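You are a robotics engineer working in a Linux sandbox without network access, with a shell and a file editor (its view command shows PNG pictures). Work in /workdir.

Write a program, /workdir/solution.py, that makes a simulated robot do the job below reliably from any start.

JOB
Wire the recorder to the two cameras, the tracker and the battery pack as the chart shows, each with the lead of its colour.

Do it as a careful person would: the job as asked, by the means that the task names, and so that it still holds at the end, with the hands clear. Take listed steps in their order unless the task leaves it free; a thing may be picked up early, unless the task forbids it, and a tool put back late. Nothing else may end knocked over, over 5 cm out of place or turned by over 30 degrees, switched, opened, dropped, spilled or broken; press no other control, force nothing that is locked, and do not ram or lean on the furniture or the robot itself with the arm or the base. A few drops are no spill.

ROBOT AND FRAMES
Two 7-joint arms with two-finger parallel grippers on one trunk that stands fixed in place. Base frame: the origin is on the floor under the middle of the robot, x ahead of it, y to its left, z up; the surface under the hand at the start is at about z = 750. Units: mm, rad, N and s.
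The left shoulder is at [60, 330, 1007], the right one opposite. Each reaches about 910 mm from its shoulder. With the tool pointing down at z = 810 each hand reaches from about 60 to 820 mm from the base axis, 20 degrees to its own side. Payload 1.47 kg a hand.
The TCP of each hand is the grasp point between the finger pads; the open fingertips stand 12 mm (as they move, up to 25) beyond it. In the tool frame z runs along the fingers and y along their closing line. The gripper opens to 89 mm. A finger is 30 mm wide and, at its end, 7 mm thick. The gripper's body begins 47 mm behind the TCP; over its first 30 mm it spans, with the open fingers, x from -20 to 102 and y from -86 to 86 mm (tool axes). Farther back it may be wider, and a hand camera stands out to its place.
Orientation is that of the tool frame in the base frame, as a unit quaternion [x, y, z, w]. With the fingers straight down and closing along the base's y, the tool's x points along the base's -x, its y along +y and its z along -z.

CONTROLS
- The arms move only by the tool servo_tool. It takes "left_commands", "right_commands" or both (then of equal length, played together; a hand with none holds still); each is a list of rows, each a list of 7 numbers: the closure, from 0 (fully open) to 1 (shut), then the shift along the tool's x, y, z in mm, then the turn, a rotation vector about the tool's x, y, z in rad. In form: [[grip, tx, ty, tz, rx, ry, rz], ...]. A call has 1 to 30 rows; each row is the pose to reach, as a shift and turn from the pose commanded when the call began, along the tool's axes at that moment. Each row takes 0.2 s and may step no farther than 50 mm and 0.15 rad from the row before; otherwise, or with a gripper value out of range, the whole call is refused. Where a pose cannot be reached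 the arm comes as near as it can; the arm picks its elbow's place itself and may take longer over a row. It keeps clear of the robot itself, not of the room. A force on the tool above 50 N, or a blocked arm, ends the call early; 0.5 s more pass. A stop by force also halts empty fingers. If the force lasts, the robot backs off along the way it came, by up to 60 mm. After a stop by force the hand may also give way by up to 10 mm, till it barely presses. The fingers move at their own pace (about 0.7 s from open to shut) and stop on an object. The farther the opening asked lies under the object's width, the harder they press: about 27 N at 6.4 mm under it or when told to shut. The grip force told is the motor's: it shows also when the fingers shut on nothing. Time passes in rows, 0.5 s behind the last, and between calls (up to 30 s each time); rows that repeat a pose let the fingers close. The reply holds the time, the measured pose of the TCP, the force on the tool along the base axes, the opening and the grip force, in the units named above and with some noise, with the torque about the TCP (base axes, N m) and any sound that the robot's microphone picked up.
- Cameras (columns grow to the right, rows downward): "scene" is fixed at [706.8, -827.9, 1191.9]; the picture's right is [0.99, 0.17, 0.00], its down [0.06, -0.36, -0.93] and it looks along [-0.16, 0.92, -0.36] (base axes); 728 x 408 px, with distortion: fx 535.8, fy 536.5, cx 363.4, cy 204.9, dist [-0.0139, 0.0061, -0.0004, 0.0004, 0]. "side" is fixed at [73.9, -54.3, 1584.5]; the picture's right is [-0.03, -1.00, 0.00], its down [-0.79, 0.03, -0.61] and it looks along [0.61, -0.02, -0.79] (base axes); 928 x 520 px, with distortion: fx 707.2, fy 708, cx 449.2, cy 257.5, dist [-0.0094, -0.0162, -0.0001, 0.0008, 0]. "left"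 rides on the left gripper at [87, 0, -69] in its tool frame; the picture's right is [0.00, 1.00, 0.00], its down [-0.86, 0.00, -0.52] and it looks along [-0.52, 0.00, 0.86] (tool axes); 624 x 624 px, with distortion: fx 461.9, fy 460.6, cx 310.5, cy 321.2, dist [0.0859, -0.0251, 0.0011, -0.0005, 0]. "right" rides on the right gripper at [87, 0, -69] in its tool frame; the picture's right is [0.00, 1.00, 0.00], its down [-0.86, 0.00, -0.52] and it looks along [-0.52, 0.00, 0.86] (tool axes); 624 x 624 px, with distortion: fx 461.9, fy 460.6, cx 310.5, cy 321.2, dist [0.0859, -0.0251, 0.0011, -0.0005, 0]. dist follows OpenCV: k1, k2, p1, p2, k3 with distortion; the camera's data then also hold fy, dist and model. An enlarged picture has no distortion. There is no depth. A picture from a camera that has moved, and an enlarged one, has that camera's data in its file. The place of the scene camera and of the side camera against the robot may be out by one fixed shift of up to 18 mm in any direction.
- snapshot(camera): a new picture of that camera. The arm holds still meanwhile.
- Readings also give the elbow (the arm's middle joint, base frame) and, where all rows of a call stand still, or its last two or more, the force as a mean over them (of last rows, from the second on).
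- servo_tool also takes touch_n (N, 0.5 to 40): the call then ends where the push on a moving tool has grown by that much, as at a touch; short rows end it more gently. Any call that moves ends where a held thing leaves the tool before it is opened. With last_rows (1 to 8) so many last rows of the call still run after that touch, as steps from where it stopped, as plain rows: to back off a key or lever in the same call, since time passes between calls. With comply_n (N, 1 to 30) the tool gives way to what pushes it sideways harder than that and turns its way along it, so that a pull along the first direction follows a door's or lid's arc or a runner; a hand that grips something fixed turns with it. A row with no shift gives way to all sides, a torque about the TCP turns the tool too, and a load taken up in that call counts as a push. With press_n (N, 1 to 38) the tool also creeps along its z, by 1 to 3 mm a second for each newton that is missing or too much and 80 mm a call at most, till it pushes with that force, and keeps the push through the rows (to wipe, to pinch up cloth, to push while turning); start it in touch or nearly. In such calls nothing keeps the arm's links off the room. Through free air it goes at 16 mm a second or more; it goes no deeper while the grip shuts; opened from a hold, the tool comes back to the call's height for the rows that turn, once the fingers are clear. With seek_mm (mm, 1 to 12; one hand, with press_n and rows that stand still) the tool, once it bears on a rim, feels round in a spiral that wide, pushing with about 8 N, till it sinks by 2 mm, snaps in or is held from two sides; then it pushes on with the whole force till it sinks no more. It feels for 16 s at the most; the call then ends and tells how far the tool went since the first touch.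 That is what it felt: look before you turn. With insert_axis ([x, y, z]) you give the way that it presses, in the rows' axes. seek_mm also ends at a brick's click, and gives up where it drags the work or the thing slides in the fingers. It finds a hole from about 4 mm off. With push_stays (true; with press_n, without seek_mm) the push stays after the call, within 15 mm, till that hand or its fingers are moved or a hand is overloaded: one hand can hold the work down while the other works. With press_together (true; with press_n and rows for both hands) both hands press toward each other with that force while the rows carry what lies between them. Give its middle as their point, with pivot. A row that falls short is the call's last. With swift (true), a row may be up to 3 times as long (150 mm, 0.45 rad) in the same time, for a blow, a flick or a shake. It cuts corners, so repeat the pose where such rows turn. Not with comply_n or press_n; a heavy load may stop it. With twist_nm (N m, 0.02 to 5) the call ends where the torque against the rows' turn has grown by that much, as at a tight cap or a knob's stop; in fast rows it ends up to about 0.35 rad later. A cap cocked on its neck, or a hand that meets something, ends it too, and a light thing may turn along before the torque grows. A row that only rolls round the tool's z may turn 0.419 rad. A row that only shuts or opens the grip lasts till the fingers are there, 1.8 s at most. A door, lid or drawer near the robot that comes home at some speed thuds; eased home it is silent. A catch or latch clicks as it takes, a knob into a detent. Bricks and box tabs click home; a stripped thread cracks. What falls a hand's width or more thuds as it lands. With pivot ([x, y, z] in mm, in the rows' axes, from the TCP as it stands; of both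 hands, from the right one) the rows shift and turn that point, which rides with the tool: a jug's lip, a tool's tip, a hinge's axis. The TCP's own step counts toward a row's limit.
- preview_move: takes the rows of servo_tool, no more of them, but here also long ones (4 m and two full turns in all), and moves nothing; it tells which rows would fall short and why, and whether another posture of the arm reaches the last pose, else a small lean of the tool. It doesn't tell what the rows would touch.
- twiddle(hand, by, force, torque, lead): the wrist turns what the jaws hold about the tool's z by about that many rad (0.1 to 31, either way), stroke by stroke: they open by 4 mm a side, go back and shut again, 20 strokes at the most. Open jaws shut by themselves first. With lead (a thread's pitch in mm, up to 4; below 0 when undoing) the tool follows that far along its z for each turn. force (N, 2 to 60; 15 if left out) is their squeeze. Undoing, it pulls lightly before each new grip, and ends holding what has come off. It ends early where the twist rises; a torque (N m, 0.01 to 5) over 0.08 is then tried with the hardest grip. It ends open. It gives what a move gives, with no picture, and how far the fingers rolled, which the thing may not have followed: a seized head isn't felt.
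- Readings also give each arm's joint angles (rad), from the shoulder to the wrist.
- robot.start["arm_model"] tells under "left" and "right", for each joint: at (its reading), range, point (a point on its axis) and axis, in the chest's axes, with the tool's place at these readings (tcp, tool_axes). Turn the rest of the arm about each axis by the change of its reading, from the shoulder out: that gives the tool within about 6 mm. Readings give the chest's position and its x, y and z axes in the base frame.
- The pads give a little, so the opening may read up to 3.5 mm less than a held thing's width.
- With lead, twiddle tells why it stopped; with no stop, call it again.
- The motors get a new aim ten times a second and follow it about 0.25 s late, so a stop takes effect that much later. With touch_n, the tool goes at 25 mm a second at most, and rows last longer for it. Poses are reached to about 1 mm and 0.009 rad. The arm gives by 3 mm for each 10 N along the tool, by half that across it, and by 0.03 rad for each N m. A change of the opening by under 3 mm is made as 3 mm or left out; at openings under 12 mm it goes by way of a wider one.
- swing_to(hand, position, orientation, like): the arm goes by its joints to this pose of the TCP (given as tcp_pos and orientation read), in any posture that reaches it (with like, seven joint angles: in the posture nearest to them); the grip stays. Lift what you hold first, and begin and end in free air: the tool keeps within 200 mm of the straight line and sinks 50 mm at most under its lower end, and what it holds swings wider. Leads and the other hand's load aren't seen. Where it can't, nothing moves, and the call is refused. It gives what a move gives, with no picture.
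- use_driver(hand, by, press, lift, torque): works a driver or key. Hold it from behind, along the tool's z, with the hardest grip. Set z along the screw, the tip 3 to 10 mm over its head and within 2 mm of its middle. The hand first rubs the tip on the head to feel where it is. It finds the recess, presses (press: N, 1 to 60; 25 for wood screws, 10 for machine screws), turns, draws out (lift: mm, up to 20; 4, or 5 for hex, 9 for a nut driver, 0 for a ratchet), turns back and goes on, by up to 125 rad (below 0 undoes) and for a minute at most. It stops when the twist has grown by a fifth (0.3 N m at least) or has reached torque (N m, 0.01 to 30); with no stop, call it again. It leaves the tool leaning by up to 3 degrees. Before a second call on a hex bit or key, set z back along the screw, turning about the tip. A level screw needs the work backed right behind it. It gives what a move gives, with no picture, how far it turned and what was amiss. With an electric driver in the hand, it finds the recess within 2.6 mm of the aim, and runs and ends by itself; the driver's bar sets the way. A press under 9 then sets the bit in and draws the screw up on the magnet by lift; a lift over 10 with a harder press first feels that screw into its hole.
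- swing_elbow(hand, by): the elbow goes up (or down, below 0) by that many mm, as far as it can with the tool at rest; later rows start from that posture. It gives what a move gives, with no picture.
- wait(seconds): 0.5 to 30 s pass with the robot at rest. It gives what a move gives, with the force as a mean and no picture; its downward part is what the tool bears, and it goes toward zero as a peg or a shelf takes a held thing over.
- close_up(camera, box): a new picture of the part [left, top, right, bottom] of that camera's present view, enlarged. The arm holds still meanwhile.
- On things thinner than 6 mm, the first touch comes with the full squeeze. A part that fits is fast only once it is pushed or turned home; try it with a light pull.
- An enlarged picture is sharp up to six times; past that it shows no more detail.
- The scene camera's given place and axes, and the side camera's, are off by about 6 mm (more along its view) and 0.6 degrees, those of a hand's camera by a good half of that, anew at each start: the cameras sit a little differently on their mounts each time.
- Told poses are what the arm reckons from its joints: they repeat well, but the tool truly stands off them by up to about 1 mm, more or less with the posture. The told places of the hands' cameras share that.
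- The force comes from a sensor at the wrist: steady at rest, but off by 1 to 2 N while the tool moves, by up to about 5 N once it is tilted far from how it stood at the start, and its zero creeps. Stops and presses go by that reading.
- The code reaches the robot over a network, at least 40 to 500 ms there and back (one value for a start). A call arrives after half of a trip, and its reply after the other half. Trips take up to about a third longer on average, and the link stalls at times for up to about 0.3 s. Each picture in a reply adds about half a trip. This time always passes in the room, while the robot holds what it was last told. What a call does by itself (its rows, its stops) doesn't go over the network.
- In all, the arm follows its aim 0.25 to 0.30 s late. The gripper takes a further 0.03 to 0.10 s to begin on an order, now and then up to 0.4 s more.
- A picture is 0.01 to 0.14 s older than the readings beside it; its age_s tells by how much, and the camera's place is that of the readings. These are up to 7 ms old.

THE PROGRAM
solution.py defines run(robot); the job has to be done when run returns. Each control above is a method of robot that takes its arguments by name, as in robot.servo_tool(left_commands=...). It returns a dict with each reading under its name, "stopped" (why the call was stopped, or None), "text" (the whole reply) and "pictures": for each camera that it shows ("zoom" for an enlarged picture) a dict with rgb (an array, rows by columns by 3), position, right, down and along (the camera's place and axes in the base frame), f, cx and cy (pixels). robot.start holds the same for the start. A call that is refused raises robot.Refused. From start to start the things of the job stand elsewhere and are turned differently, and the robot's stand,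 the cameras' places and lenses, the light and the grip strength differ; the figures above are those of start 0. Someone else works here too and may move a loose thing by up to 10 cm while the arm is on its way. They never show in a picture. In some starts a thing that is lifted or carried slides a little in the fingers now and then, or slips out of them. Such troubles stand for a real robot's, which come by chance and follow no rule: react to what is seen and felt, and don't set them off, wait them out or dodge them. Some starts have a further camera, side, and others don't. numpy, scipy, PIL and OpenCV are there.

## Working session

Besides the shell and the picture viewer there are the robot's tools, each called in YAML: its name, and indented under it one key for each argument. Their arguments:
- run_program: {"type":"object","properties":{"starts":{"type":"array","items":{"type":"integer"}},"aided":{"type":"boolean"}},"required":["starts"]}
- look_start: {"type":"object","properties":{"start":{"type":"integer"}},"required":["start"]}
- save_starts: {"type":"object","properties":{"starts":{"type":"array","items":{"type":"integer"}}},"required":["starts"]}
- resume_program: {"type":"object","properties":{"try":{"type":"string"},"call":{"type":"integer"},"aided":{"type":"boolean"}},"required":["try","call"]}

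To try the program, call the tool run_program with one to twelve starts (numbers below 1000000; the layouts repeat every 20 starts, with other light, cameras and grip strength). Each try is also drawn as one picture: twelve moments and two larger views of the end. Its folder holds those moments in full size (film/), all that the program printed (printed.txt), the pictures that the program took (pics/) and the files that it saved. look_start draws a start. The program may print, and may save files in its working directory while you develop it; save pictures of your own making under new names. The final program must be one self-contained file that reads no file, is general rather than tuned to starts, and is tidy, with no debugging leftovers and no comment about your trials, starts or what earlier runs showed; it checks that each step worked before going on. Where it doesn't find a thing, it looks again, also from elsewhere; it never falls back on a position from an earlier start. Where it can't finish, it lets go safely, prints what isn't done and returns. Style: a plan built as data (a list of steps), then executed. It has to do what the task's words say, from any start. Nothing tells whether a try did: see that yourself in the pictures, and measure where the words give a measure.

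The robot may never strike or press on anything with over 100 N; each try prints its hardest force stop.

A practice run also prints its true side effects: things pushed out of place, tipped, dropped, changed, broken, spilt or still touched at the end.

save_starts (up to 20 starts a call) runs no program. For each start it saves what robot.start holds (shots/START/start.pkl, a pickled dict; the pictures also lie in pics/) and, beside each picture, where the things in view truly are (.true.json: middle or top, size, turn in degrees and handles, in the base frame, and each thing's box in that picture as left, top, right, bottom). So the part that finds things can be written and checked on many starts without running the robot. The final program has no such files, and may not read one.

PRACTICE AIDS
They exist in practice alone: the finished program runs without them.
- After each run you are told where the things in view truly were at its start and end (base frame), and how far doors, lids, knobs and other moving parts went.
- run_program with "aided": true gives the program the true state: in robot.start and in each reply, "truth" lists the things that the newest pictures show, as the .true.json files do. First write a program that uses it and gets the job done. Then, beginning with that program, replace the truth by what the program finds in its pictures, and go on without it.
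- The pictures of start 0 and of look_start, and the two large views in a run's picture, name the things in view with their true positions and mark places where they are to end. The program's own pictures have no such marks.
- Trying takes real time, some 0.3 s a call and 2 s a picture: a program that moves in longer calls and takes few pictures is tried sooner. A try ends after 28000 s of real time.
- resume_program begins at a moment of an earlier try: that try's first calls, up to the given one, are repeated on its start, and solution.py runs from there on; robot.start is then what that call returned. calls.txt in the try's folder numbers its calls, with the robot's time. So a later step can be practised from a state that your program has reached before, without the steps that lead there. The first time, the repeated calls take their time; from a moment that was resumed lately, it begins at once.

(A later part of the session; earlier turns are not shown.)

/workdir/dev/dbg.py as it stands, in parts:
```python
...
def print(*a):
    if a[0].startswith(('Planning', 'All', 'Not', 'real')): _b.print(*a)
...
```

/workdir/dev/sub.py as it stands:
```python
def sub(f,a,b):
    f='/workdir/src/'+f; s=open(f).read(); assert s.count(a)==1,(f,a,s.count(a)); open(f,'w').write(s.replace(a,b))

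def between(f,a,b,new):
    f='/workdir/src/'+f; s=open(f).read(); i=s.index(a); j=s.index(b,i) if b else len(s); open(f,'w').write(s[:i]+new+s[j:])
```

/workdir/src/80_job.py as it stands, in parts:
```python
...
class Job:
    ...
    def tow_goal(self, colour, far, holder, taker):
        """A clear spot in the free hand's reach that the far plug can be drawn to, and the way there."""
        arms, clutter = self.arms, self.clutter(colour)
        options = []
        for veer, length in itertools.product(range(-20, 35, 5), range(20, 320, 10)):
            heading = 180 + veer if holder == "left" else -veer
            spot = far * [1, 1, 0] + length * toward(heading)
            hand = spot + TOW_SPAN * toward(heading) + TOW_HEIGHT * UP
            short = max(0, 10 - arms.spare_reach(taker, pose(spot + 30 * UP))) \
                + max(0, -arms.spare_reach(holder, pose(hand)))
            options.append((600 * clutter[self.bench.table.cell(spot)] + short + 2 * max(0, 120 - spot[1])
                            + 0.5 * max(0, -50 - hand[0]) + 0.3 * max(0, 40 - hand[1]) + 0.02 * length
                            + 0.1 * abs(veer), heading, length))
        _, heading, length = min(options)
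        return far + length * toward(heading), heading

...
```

run_program:
  starts: [60,61,62,67,69,71,74]

```text
start 60: the program ran to its end; ended at 1179 s after 611 calls; force stops 0; side effects: wr blue lead a on the floor; wr blue lead b on the floor; picture: runs/036_start60/film.png
truly, at the start (base frame, mm): yellow lead middle [623.0, 4.0, 753.0]; yellow plug middle [783.0, -101.0, 757.0], turned -126.0 degrees; yellow plug middle [462.0, 110.0, 757.0], turned 57.0 degrees; red lead middle [638.0, -93.0, 752.0]; red plug middle [488.0, 25.0, 755.0], turned 52.0 degrees; red plug middle [787.0, -209.0, 755.0], turned -128.0 degrees; blue lead middle [725.0, 32.0, 752.0]; blue plug middle [857.0, -106.0, 755.0], turned -136.0 degrees; blue plug middle [594.0, 168.0, 755.0], turned 44.0 degrees; green lead middle [695.0, -26.0, 752.0]; green plug middle [563.0, 111.0, 756.0], turned 44.0 degrees; green plug middle [829.0, -161.0, 756.0], turned -132.0 degrees; wiring chart middle [792.0, 158.0, 883.0], turned -44.0 degrees
truly, at the end (base frame, mm): yellow lead middle [389.0, -118.0, 768.0]; yellow plug middle [507.0, -102.0, 786.0], turned -44.0 degrees; yellow plug middle [391.0, 16.0, 786.0], turned -45.0 degrees; red lead middle [530.0, -260.0, 766.0]; red plug middle [534.0, -131.0, 786.0], turned -45.0 degrees; red plug middle [647.0, -245.0, 786.0], turned -44.0 degrees; blue lead middle [570.0, 299.0, 10.0]; blue plug middle [508.0, 455.0, 8.0], turned -39.0 degrees; blue plug middle [483.0, 179.0, 7.0], turned -78.0 degrees; green lead middle [587.0, -318.0, 767.0]; green plug middle [591.0, -187.0, 786.0], turned -45.0 degrees; green plug middle [708.0, -304.0, 786.0], turned -45.0 degrees; shipping label middle [877.0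, -340.0, 825.0], turned -45.0 degrees; camera box middle [785.0, -439.0, 771.0], turned -41.0 degrees; label feeder middle [895.0, -321.0, 787.0], turned -45.0 degrees; return carton left bottom flap middle [905.0, -594.0, 759.0], turned to 0.0 degrees (shut 90.0, open 0.0)
truly, parts that move: return carton left bottom flap turns from 90 (shut) to 0 (open) degrees: 0 at the start, 0 to 0 on the way, 0 at the end; return carton left wall turns from 90 (shut) to 0 (open) degrees: 2 at the start, 2 to 2 on the way, 2 at the end
Planning anew: the blue plug slipped out of the left hand.
Planning anew: the red plug slipped out of the left hand.
Planning anew: the blue lead could not be laid clear.
Planning anew: the blue lead could not be laid clear.
Planning anew: the blue lead could not be laid clear.
Planning anew: the blue lead could not be laid clear.
Planning anew: the blue lead could not be laid clear.
Planning anew: the blue lead could not be laid clear.
Not done. Still empty: camera B, recorder CAM B
real 723 calls 607

start 61: the program ran to its end; ended at 963 s after 561 calls; force stops 0; side effects: none; picture: runs/036_start61/film.png
truly, at the start (base frame, mm): yellow lead middle [680.0, 30.0, 753.0]; yellow plug middle [821.0, -99.0, 757.0], turned -137.0 degrees; yellow plug middle [536.0, 158.0, 757.0], turned 46.0 degrees; red lead middle [618.0, -48.0, 752.0]; red plug middle [484.0, 87.0, 755.0], turned 45.0 degrees; red plug middle [751.0, -182.0, 755.0], turned -135.0 degrees; blue lead middle [743.0, 16.0, 752.0]; blue plug middle [878.0, -118.0, 755.0], turned -135.0 degrees; blue plug middle [609.0, 150.0, 755.0], turned 45.0 degrees; green lead middle [740.0, -53.0, 753.0]; green plug middle [591.0, 62.0, 756.0], turned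 54.0 degrees; green plug middle [884.0, -176.0, 756.0], turned -128.0 degrees
truly, at the end (base frame, mm): yellow lead middle [385.0, -115.0, 767.0]; yellow plug middle [507.0, -101.0, 786.0], turned -45.0 degrees; yellow plug middle [391.0, 16.0, 786.0], turned -45.0 degrees; red lead middle [528.0, -259.0, 765.0]; red plug middle [534.0, -130.0, 786.0], turned -45.0 degrees; red plug middle [647.0, -245.0, 785.0], turned -45.0 degrees; blue lead middle [445.0, -174.0, 765.0]; blue plug middle [563.0, -159.0, 786.0], turned -45.0 degrees; blue plug middle [448.0, -47.0, 786.0], turned -45.0 degrees; green lead middle [590.0, -318.0, 765.0]; green plug middle [591.0, -187.0, 786.0], turned -45.0 degrees; green plug middle [708.0, -304.0, 786.0], turned -45.0 degrees; shipping label middle [877.0, -339.0, 825.0], turned -45.0 degrees; camera box middle [785.0, -438.0, 771.0], turned -41.0 degrees; label feeder middle [895.0, -321.0, 787.0], turned -45.0 degrees; return carton left wall middle [969.0, -530.0, 759.0], turned to 2.0 degrees (shut 90.0, open 0.0)
truly, parts that move: return carton left wall turns from 90 (shut) to 0 (open) degrees: 2 at the start, 2 to 2 on the way, 2 at the end
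Planning anew: the red plug slipped out of the left hand.
Planning anew: the blue plug slipped out of the left hand.
All four leads are plugged in.
real 647 calls 557

start 62: the program ran to its end; ended at 982 s after 575 calls; force stops 0; side effects: none; picture: runs/036_start62/film.png
truly, at the start (base frame, mm): yellow lead middle [732.0, 20.0, 753.0]; yellow plug middle [884.0, -90.0, 757.0], turned -116.0 degrees; yellow plug middle [601.0, 158.0, 757.0], turned 42.0 degrees; red lead middle [678.0, -114.0, 752.0]; red plug middle [557.0, 32.0, 755.0], turned 40.0 degrees; red plug middle [803.0, -253.0, 755.0], turned -135.0 degrees; blue lead middle [763.0, -44.0, 754.0]; blue plug middle [887.0, -184.0, 755.0], turned -131.0 degrees; blue plug middle [660.0, 114.0, 755.0], turned 31.0 degrees; green lead middle [655.0, -35.0, 752.0]; green plug middle [525.0, 99.0, 756.0], turned 48.0 degrees; green plug middle [764.0, -190.0, 756.0], turned -151.0 degrees
truly, at the end (base frame, mm): yellow lead middle [388.0, -118.0, 767.0]; yellow plug middle [507.0, -101.0, 786.0], turned -45.0 degrees; yellow plug middle [391.0, 16.0, 786.0], turned -45.0 degrees; red lead middle [529.0, -260.0, 767.0]; red plug middle [534.0, -130.0, 786.0], turned -45.0 degrees; red plug middle [646.0, -245.0, 785.0], turned -44.0 degrees; blue lead middle [444.0, -175.0, 767.0]; blue plug middle [563.0, -159.0, 786.0], turned -45.0 degrees; blue plug middle [448.0, -46.0, 786.0], turned -45.0 degrees; green lead middle [588.0, -318.0, 766.0]; green plug middle [591.0, -187.0, 786.0], turned -45.0 degrees; green plug middle [708.0, -304.0, 786.0], turned -45.0 degrees; shipping label middle [877.0, -339.0, 825.0], turned -45.0 degrees; camera box middle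 [785.0, -438.0, 771.0], turned -41.0 degrees; label feeder middle [895.0, -321.0, 787.0], turned -45.0 degrees; return carton left top flap middle [1032.0, -467.0, 759.0], turned to 0.0 degrees (shut 90.0, open 0.0)
truly, parts that move: return carton left wall turns from 90 (shut) to 0 (open) degrees: 2 at the start, 2 to 2 on the way, 2 at the end; return carton left top flap turns from 90 (shut) to 0 (open) degrees: 0 at the start, 0 to 0 on the way, 0 at the end
Planning anew: the red plug slipped out of the left hand.
All four leads are plugged in.
real 648 calls 571

start 67: the program ran to its end; ended at 1103 s after 672 calls; force stops 0; side effects: none; picture: runs/036_start67/film.png
truly, at the start (base frame, mm): yellow lead middle [706.0, 14.0, 753.0]; yellow plug middle [851.0, -112.0, 757.0], turned -131.0 degrees; yellow plug middle [561.0, 140.0, 757.0], turned 49.0 degrees; red lead middle [588.0, -32.0, 753.0]; red plug middle [471.0, 117.0, 755.0], turned 39.0 degrees; red plug middle [708.0, -177.0, 755.0], turned -140.0 degrees; blue lead middle [745.0, 29.0, 752.0]; blue plug middle [886.0, -98.0, 755.0], turned -132.0 degrees; blue plug middle [604.0, 156.0, 755.0], turned 48.0 degrees; green lead middle [647.0, -96.0, 753.0]; green plug middle [500.0, 20.0, 756.0], turned 56.0 degrees; green plug middle [791.0, -219.0, 756.0], turned -130.0 degrees; wiring chart middle [789.0, 178.0, 883.0], turned -49.0 degrees
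truly, at the end (base frame, mm): yellow lead middle [384.0, -115.0, 767.0]; yellow plug middle [507.0, -101.0, 786.0], turned -45.0 degrees; yellow plug middle [391.0, 16.0, 786.0], turned -45.0 degrees; red lead middle [528.0, -259.0, 768.0]; red plug middle [534.0, -131.0, 786.0], turned -45.0 degrees; red plug middle [646.0, -245.0, 786.0], turned -45.0 degrees; blue lead middle [433.0, -163.0, 770.0]; blue plug middle [562.0, -159.0, 786.0], turned 135.0 degrees; blue plug middle [448.0, -46.0, 786.0], turned 135.0 degrees; green lead middle [585.0, -317.0, 768.0]; green plug middle [591.0, -187.0, 786.0], turned -45.0 degrees; green plug middle [707.0, -304.0, 786.0], turned -45.0 degrees; shipping label middle [877.0, -340.0, 825.0], turned -45.0 degrees; camera box middle [785.0, -439.0, 771.0], turned -41.0 degrees; label feeder middle [895.0, -321.0, 787.0], turned -45.0 degrees; return carton left bottom flap middle [905.0, -594.0, 759.0], turned to 0.0 degrees (shut 90.0, open 0.0)
truly, parts that move: return carton left bottom flap turns from 90 (shut) to 0 (open) degrees: 0 at the start, 0 to 0 on the way, 0 at the end; return carton left wall turns from 90 (shut) to 0 (open) degrees: 2 at the start, 2 to 2 on the way, 2 at the end
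Planning anew: the blue plug slipped out of the left hand.
Planning anew: the green plug slipped out of the left hand.
All four leads are plugged in.
real 711 calls 668

start 69: the program ran to its end; ended at 959 s after 623 calls; force stops 0; side effects: none; picture: runs/036_start69/film.png
truly, at the start (base frame, mm): yellow lead middle [639.0, 25.0, 753.0]; yellow plug middle [787.0, -89.0, 757.0], turned -122.0 degrees; yellow plug middle [497.0, 150.0, 757.0], turned 53.0 degrees; red lead middle [613.0, -93.0, 752.0]; red plug middle [473.0, 36.0, 755.0], turned 47.0 degrees; red plug middle [753.0, -221.0, 755.0], turned -133.0 degrees; blue lead middle [749.0, 3.0, 752.0]; blue plug middle [889.0, -126.0, 755.0], turned -133.0 degrees; blue plug middle [610.0, 132.0, 755.0], turned 47.0 degrees; green lead middle [722.0, -67.0, 753.0]; green plug middle [586.0, 61.0, 757.0], turned 46.0 degrees; green plug middle [852.0, -204.0, 756.0], turned -136.0 degrees; wiring chart middle [779.0, 178.0, 883.0], turned -42.0 degrees
truly, at the end (base frame, mm): yellow lead middle [385.0, -115.0, 766.0]; yellow plug middle [507.0, -101.0, 785.0], turned -45.0 degrees; yellow plug middle [391.0, 16.0, 786.0], turned -45.0 degrees; red lead middle [531.0, -258.0, 764.0]; red plug middle [534.0, -131.0, 786.0], turned -45.0 degrees; red plug middle [646.0, -245.0, 786.0], turned -45.0 degrees; blue lead middle [447.0, -173.0, 769.0]; blue plug middle [562.0, -159.0, 785.0], turned -45.0 degrees; blue plug middle [449.0, -47.0, 786.0], turned -45.0 degrees; green lead middle [588.0, -316.0, 764.0]; green plug middle [591.0, -187.0, 786.0], turned -45.0 degrees; green plug middle [707.0, -304.0, 786.0], turned -45.0 degrees; shipping label middle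 [877.0, -340.0, 825.0], turned -45.0 degrees; camera box middle [785.0, -439.0, 771.0], turned -41.0 degrees; label feeder middle [895.0, -321.0, 787.0], turned -45.0 degrees
truly, parts that move: return carton left bottom flap turns from 90 (shut) to 0 (open) degrees: 0 at the start, 0 to 0 on the way, 0 at the end; return carton left wall turns from 90 (shut) to 0 (open) degrees: 2 at the start, 2 to 2 on the way, 2 at the end
Planning anew: the blue plug slipped out of the left hand.
Planning anew: the green plug slipped out of the left hand.
Planning anew: the blue plug is not where it was.
All four leads are plugged in.
real 701 calls 619

start 71: the program ran to its end; ended at 1051 s after 562 calls; force stops 0; side effects: wr yellow lead a on the floor; wr yellow lead b on the floor; picture: runs/036_start71/film.png
truly, at the start (base frame, mm): yellow lead middle [686.0, 79.0, 753.0]; yellow plug middle [839.0, -36.0, 757.0], turned -131.0 degrees; yellow plug middle [532.0, 194.0, 757.0], turned 51.0 degrees; red lead middle [585.0, -25.0, 752.0]; red plug middle [460.0, 118.0, 755.0], turned 41.0 degrees; red plug middle [710.0, -168.0, 755.0], turned -139.0 degrees; blue lead middle [768.0, -7.0, 753.0]; blue plug middle [882.0, -153.0, 755.0], turned -137.0 degrees; blue plug middle [634.0, 107.0, 755.0], turned 69.0 degrees; green lead middle [676.0, -24.0, 752.0]; green plug middle [541.0, 111.0, 756.0], turned 45.0 degrees; green plug middle [811.0, -159.0, 756.0], turned -135.0 degrees
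truly, at the end (base frame, mm): yellow lead middle [210.0, 180.0, 33.0]; yellow plug middle [96.0, 281.0, 10.0], turned -155.0 degrees; yellow plug middle [358.0, 233.0, 7.0], turned 142.0 degrees; red lead middle [529.0, -260.0, 767.0]; red plug middle [534.0, -131.0, 786.0], turned -45.0 degrees; red plug middle [646.0, -245.0, 785.0], turned -45.0 degrees; blue lead middle [446.0, -174.0, 764.0]; blue plug middle [562.0, -159.0, 786.0], turned -45.0 degrees; blue plug middle [448.0, -47.0, 785.0], turned -45.0 degrees; green lead middle [586.0, -317.0, 767.0]; green plug middle [591.0, -187.0, 785.0], turned -45.0 degrees; green plug middle [707.0, -304.0, 786.0], turned -45.0 degrees; shipping label middle [877.0, -340.0, 825.0], turned -45.0 degrees; camera box middle [785.0, -439.0, 771.0], turned -41.0 degrees; label feeder middle [895.0, -321.0, 787.0], turned -45.0 degrees; return carton left bottom flap middle [905.0, -594.0, 759.0], turned to 0.0 degrees (shut 90.0, open 0.0)
truly, parts that move: return carton left bottom flap turns from 90 (shut) to 0 (open) degrees: 0 at the start, 0 to 0 on the way, 0 at the end; return carton left wall turns from 90 (shut) to 0 (open) degrees: 2 at the start, 2 to 2 on the way, 2 at the end
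Planning anew: the green plug slipped out of the left hand.
Planning anew: the yellow plug slipped out of the left hand.
Planning anew: the yellow lead could not be laid clear.
Planning anew: the yellow lead could not be laid clear.
Planning anew: the yellow lead could not be laid clear.
Planning anew: the yellow lead could not be laid clear.
Planning anew: the yellow lead could not be laid clear.
Planning anew: the yellow lead could not be laid clear.
Not done. Still empty: tracker, recorder NET
real 774 calls 558

start 74: the program ran to its end; ended at 756 s after 446 calls; force stops 0; side effects: wr yellow lead a on the floor; wr yellow lead b on the floor; wr red lead a on the floor; wr red lead b on the floor; picture: runs/036_start74/film.png
truly, at the start (base frame, mm): yellow lead middle [638.0, 35.0, 753.0]; yellow plug middle [781.0, -94.0, 757.0], turned -132.0 degrees; yellow plug middle [496.0, 164.0, 757.0], turned 48.0 degrees; red lead middle [554.0, -43.0, 752.0]; red plug middle [420.0, 93.0, 755.0], turned 45.0 degrees; red plug middle [687.0, -178.0, 755.0], turned -135.0 degrees; blue lead middle [695.0, 72.0, 752.0]; blue plug middle [839.0, -53.0, 755.0], turned -131.0 degrees; blue plug middle [553.0, 197.0, 755.0], turned 49.0 degrees; green lead middle [621.0, -19.0, 752.0]; green plug middle [475.0, 103.0, 756.0], turned 50.0 degrees; green plug middle [767.0, -142.0, 756.0], turned -130.0 degrees
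truly, at the end (base frame, mm): yellow lead middle [472.0, 166.0, 123.0]; yellow plug middle [419.0, 201.0, 26.0], turned 48.0 degrees; yellow plug middle [486.0, 143.0, 21.0], turned -113.0 degrees; red lead middle [482.0, 166.0, 123.0]; red plug middle [507.0, 105.0, 24.0], turned -166.0 degrees; red plug middle [435.0, 194.0, 23.0], turned 66.0 degrees; blue lead middle [444.0, -175.0, 768.0]; blue plug middle [562.0, -159.0, 786.0], turned -45.0 degrees; blue plug middle [448.0, -47.0, 786.0], turned -45.0 degrees; green lead middle [586.0, -317.0, 767.0]; green plug middle [591.0, -187.0, 786.0], turned -46.0 degrees; green plug middle [708.0, -304.0, 786.0], turned -45.0 degrees; shipping label middle [877.0, -340.0, 825.0], turned -45.0 degrees; camera box middle [785.0, -439.0, 771.0], turned -41.0 degrees; label feeder middle [895.0, -321.0, 787.0], turned -45.0 degrees; return carton left bottom flap middle [905.0, -594.0, 759.0], turned to 0.0 degrees (shut 90.0, open 0.0)
truly, parts that move: return carton left bottom flap turns from 90 (shut) to 0 (open) degrees: 0 at the start, 0 to 0 on the way, 0 at the end; return carton left wall turns from 90 (shut) to 0 (open) degrees: 2 at the start, 2 to 2 on the way, 2 at the end
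Planning anew: the yellow plug slipped out of the left hand.
Planning anew: the red plug slipped out of the left hand.
Planning anew: the red lead could not be laid clear.
Planning anew: the yellow lead could not be laid clear.
Planning anew: the red lead could not be laid clear.
Planning anew: the yellow lead could not be laid clear.
Planning anew: the red lead could not be laid clear.
Planning anew: the yellow lead could not be laid clear.
Not done. Still empty: tracker, recorder NET, recorder CAM A, camera A
real 467 calls 442
```

```bash
cd /workdir; python3 - <<'E'
import glob,re
for f in sorted(glob.glob('runs/03[456]*/log.txt')):
    L=open(f).read().split('\n')
    for i,l in enumerate(L):
        if l.startswith("FAULT ['take_second'"):
            tow=[x for x in L[:i] if x.startswith('TOW')][-1]
            pos=re.search(r'L (\[[^]]*\])',L[i+1]).group(1)
            col=re.search(r'the (\w+) plug',' '.join(L[i:i+4]))
            col=col and col.group(1)
            lead=[x for x in L[i:] if x.startswith('LEAD '+str(col))][:1]
            print(f[5:16],re.sub(r' +',' ',tow),pos,re.sub(r'np.float64| +|array','',lead[0])[:150] if lead else '')
E
```

```text
034_start60 TOW [416.2 231.37 5.5 ] [258.63 203.59 5.5 ] 190 [-46.1 149.2 210.9] LEADblue[('USB-A',([150.,188.,6.]),16,False,(0.11))]{}Traceback (most recent call last):
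  File "<stdin>", line 7, in <module>
AttributeError: 'NoneType' object has no attribute 'group'
```

```bash
cd /workdir; cat > dev/drops.py <<'E'
import glob,re,sys
for f in sorted(glob.glob('runs/%s*/log.txt'%sys.argv[1])):
    L=open(f).read().split('\n')
    for i,l in enumerate(L):
        if l.startswith("FAULT ['take_second'"):
            tow=[x for x in L[:i] if x.startswith('TOW')][-1]
            pos=re.search(r'[LR] (\[[^]]*\])',L[i+1]).group(0)
            col=re.search(r'the (\w+) plug',' '.join(L[i:i+4]))
            col=col and col.group(1)
            lead=[x for x in L[i:] if x.startswith('LEAD '+str(col))][:1]
            print(f[5:16],re.sub(r' +',' ',tow),pos,re.sub(r'np.float64| +|array','',lead[0])[:150] if lead else '')
E
python3 dev/drops.py '03[456]'
```

```text
034_start60 TOW [416.2 231.37 5.5 ] [258.63 203.59 5.5 ] 190 L [-46.1 149.2 210.9] LEADblue[('USB-A',([150.,188.,6.]),16,False,(0.11))]{}
034_start66 TOW [ 81.86 148.74 6.5 ] [101.17 143.56 6.5 ] -15 R [380.0 69.6 209.6] 
035_start60 TOW [416.25 231.84 5.5 ] [258.68 204.06 5.5 ] 190 L [-46.0 149.4 209.5] LEADblue[('USB-A',([117.,186.,6.]),23,False,(0.12))]{}
035_start66 TOW [ 78. 143.86 9.18] [ 97.32 138.69 9.18] -15 R [375.5 64.6 209.7] 
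035_start70 TOW [496.43 195.7 5.5 ] [293.59 141.35 5.5 ] 195 L [196.9 116.6 209.7] LEADblue[('USB-C',([121.,81.,5.]),-156,False,(0.12)),('USB-A',([486.,196.,6.]),6,False,(0.12))]{}
036_start60 TOW [416.88 232.24 5.5 ] [259.31 204.46 5.5 ] 190 L [-45.4 148.6 210.0] LEADblue[]{}
036_start61 TOW [398.21 104.12 5. ] [330.59 122.24 5. ] 165 L [30.4 202.7 210.0] LEADred[('USB-A',([-28.,249.,6.]),169,False,(0.09)),('USB-C',([333.,127.,5.]),-16,False,(0.06))]{}
036_start61 TOW [441.78 239.41 5.5 ] [260.52 154.89 5.5 ] 205 L [-20.8 22.5 210.8] LEADblue[('USB-C',([-69.,24.,5.]),27,False,(0.37)),('USB-A',([251.,209.,6.]),19,False,(0.11))]{}
036_start62 TOW [484.06 90.43 5. ] [267.93 169.1 5. ] 160 L [-26.1 273.2 209.7] LEADred[('USB-C',([70.,225.,5.]),-9,False,(0.09))]{}
036_start62 TOW [ 49. 165. 0.] [ 68.32 159.82 0. ] -15 R [366.6 79.9 209.2] 
036_start67 TOW [430.87 257.85 5.5 ] [231.48 164.88 5.5 ] 205 L [-48.6 34.6 210.8] LEADblue[('USB-C',([42.,119.,7.]),16,True,(0.07))]{}
036_start67 TOW [445.2 104.7 6.5] [317.18 127.28 6.5 ] 170 L [13.4 180.9 210.9] LEADgreen[('barrel',([-72.,198.,6.]),164,False,(0.08)),('barrel',([307.,129.,6.]),-12,False,(0.08))]{}
036_start69 TOW [452.42 240.5 5.5 ] [253.23 125.5 5.5 ] 210 L [-16.2 -29.2 211.4] LEADblue[('USB-C',([-53.,-37.,5.]),-132,False,(0.25)),('USB-A',([245.,129.,6.]),10,False,(0.11))]{'red':28}
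036_start69 TOW [287.3 136.53 6.5 ] [221.52 160.47 6.5 ] 160 L [-4.0 242.7 211.1] LEADgreen[('barrel',([-60.,265.,6.]),166,False,(0.16)),('barrel',([290.,133.,6.]),-11,False,(0.11))]{}
036_start71 TOW [421.8 162.03 6.5 ] [315.55 133.56 6.5 ] 195 L [16.8 52.0 210.5] LEADgreen[('barrel',([-66.,153.,6.]),162,False,(0.09)),('barrel',([314.,135.,6.]),3,False,(0.08))]{}
036_start71 TOW [323.73 235.46 7. ] [219.8 175.46 7. ] 210 L [-48.3 19.7 209.8] LEADyellow[]{}
036_start74 TOW [352.22 186.42 7. ] [255.63 160.54 7. ] 195 L [-44.2 80.4 210.6] LEADyellow[]{}
036_start74 TOW [337.96 62.32 5. ] [178.22 120.46 5. ] 160 L [-112.8 226.9 210.6] LEADred[]{}
```

```bash
cd /workdir; grep -c "^HANG" runs/03[23]*/log.txt | sed 's/runs.//; s/.log.txt//' | tr '\n' ' '; echo; python3 - <<'E'
import glob,re
for f in sorted(glob.glob('runs/03[23456]*/log.txt')):
    L=open(f).read().split('\n')
    for i,l in enumerate(L):
        if l.startswith("HANG left"):
            nxt=[x for x in L[i+1:i+60] if x.startswith(('SEEN','TOW','TROUBLE','STEP'))]
            out=[]
            for x in nxt:
                if x.startswith(('STEP','TROUBLE')): out.append(x[:30]); break
                if x.startswith('SEEN'): out.append(' '.join(re.sub(r'(\.\d)\d*','',x).split()[2:]).replace('. ',' ').replace('[ ','['))
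                else: out.append('T')
            print(f[5:17],' | '.join(out)[:210])
E
```

```text
032_start210:0 032_start211:1 032_start212:0 032_start213:0 032_start214:0 032_start215:2 032_start216:0 032_start217:0 032_start218:1 032_start219:0 033_start220:0 033_start221:2 033_start222:0 033_start223:0 033_start224:0 033_start225:0 033_start226:0 033_start227:0 033_start228:0 033_start229:1 
032_start211 T | USB-A False [247 105 5 ] [-16 -0 0.] 0 | USB-A False [247 105 5 ] [-16 -0 0.] 0 | STEP carry it over the rail
032_start215 T | network False [239 171 7 ] [24 -0 0.] 0 | T | network True [221 168 10] [27 -7 -18.] 0 | network False [221 168 8] [27 -5 -8.] 0 | STEP carry it over the rail
032_start215 T | USB-C False [257 122 5 ] [-10 -0 0.] 0 | USB-C False [257 122 5 ] [-10 -0 0.] 0 | STEP carry it over the rail
032_start218 T | barrel False [261 158 6 ] [6 -0 0.] 0 | barrel False [261 158 6 ] [6 -0 0.] 0 | STEP carry it over the rail
033_start221 T | USB-A False [243 105 5 ] [-17 -0 0.] 0 | USB-A False [243 105 5 ] [-17 -0 0.] 0 | STEP carry it over the rail
033_start221 T | barrel False [255 151 6 ] [-5 -0 0.] 0 | barrel False [255 151 6 ] [-5 -0 0.] 0 | STEP carry it over the rail
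033_start229 T | barrel False [272 129 6 ] [-13 -0 0.] 0 | T | barrel False [205 148 6 ] [-21 -0 0.] 0 | barrel False [205 148 6 ] [-21 -0 0.] 0 | STEP carry it over the rail
034_start63/ T | USB-C False [258 145 5 ] [-5 -0 0.] 0 | USB-C False [258 145 5 ] [-5 -0 0.] 0 | STEP carry it over the rail
034_start64/ T | network False [245 82 7 ] [-20 -0 0.] 0 | network False [244 82 7 ] [-19 -0 0.] 0 | T | network False [133 121 7 ] [-20 -0 0.] 0 | network False [133 121 7 ] [-20 -0 0.] 0 | STEP carry it over the rail
034_start68/ T | USB-C False [251 120 5 ] [-11 -0 0.] 0 | USB-C False [251 120 5 ] [-11 -0 0.] 0 | STEP carry it over the rail
034_start85/ STEP take one of its plugs
034_start85/ T | USB-A False [222 152 5 ] [25 -0 0.] 0 | USB-A False [221 152 5 ] [25 -0 0.] 0 | USB-A False [221 152 5 ] [25 -0 0.] 0 | STEP carry it over the rail
034_start85/ 
034_start92/ 
034_start92/ 
035_start63/ T | USB-C False [260 147 5 ] [-4 -0 0.] 0 | USB-C False [260 146 5 ] [-5 -0 0.] 0 | STEP carry it over the rail
035_start64/ T | network False [247 83 7 ] [-19 -0 0.] 0 | network False [247 84 7 ] [-19 -0 0.] 0 | T | network False [146 119 7 ] [-20 -0 0.] 0 | network False [146 119 7 ] [-20 -0 0.] 0 | STEP carry it over the rail
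035_start68/ T | USB-C False [229 132 5 ] [-15 -0 0.] 0 | T | USB-C False [200 120 5 ] [13 -0 0.] 0 | USB-C False [200 120 5 ] [14 -0 0.] 0 | STEP carry it over the rail
035_start73/ T | USB-A False [240 85 5 ] [-24 -0 0.] 0 | USB-A False [240 85 5 ] [-23 -0 0.] 0 | T | USB-A False [137 121 5 ] [-21 -0 0.] 0 | USB-A False [136 121 5 ] [-21 -0 0.] 0 | STEP carry it over the rail
036_start61/ T | USB-A False [253 107 5 ] [-15 -0 0.] 0 | USB-A False [253 107 5 ] [-15 -0 0.] 0 | STEP carry it over the rail
036_start61/ T | barrel False [266 125 6 ] [-10 -0 0.] 0 | T | barrel False [211 143 6 ] [-19 -0 0.] 0 | barrel False [211 143 6 ] [-19 -0 0.] 0 | STEP carry it over the rail
036_start69/ T | barrel False [287 136 6 ] [-17 -0 0.] 0 | T | TROUBLE the green plug slipped
036_start69/ T | USB-C False [248 171 5 ] [-6 -0 0.] 0 | USB-C False [249 171 5 ] [-6 -0 0.] 0 | STEP carry it over the rail
036_start71/ T | USB-A False [249 114 5] [-13 -0 0.] 0 | USB-A False [249 114 5 ] [-13 -0 0.] 0 | STEP carry it over the rail
```

```bash
cd /workdir; python3 - <<'E'
exec(open('/workdir/dev/sub.py').read())
sub('80_job.py', '''        """A clear spot in the free hand's reach that the far plug can be drawn to, and the way there."""''',
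'''        """A clear spot in the free hand's reach that the far plug can be drawn to, and the way there.

        The towing hand keeps off the table's edge if it can, so that a plug that slips stays on the table."""''')
sub('80_job.py', "range(-20, 35, 5), range(20, 320, 10)", "range(-30, 40, 5), range(20, 320, 10)")
sub('80_job.py', '''                            + 0.5 * max(0, -50 - hand[0]) + 0.3 * max(0, 40 - hand[1]) + 0.02 * length
                            + 0.1 * abs(veer), heading, length))''',
'''                            + 0.005 * max(0, 10 - hand[0]) ** 2 + 0.15 * max(0, 40 - hand[1]) + max(0, hand[1] - 290)
                            + 0.02 * length + 0.1 * abs(veer), heading, length))''')
E
dev/build.sh; python3 dev/lint.py | head
```

```text
undefined set()
unused ['last'] ['_']
unknown members set()
long [1590, 1593, 1606, 1615, 1616, 1617, 1622, 1645]
```

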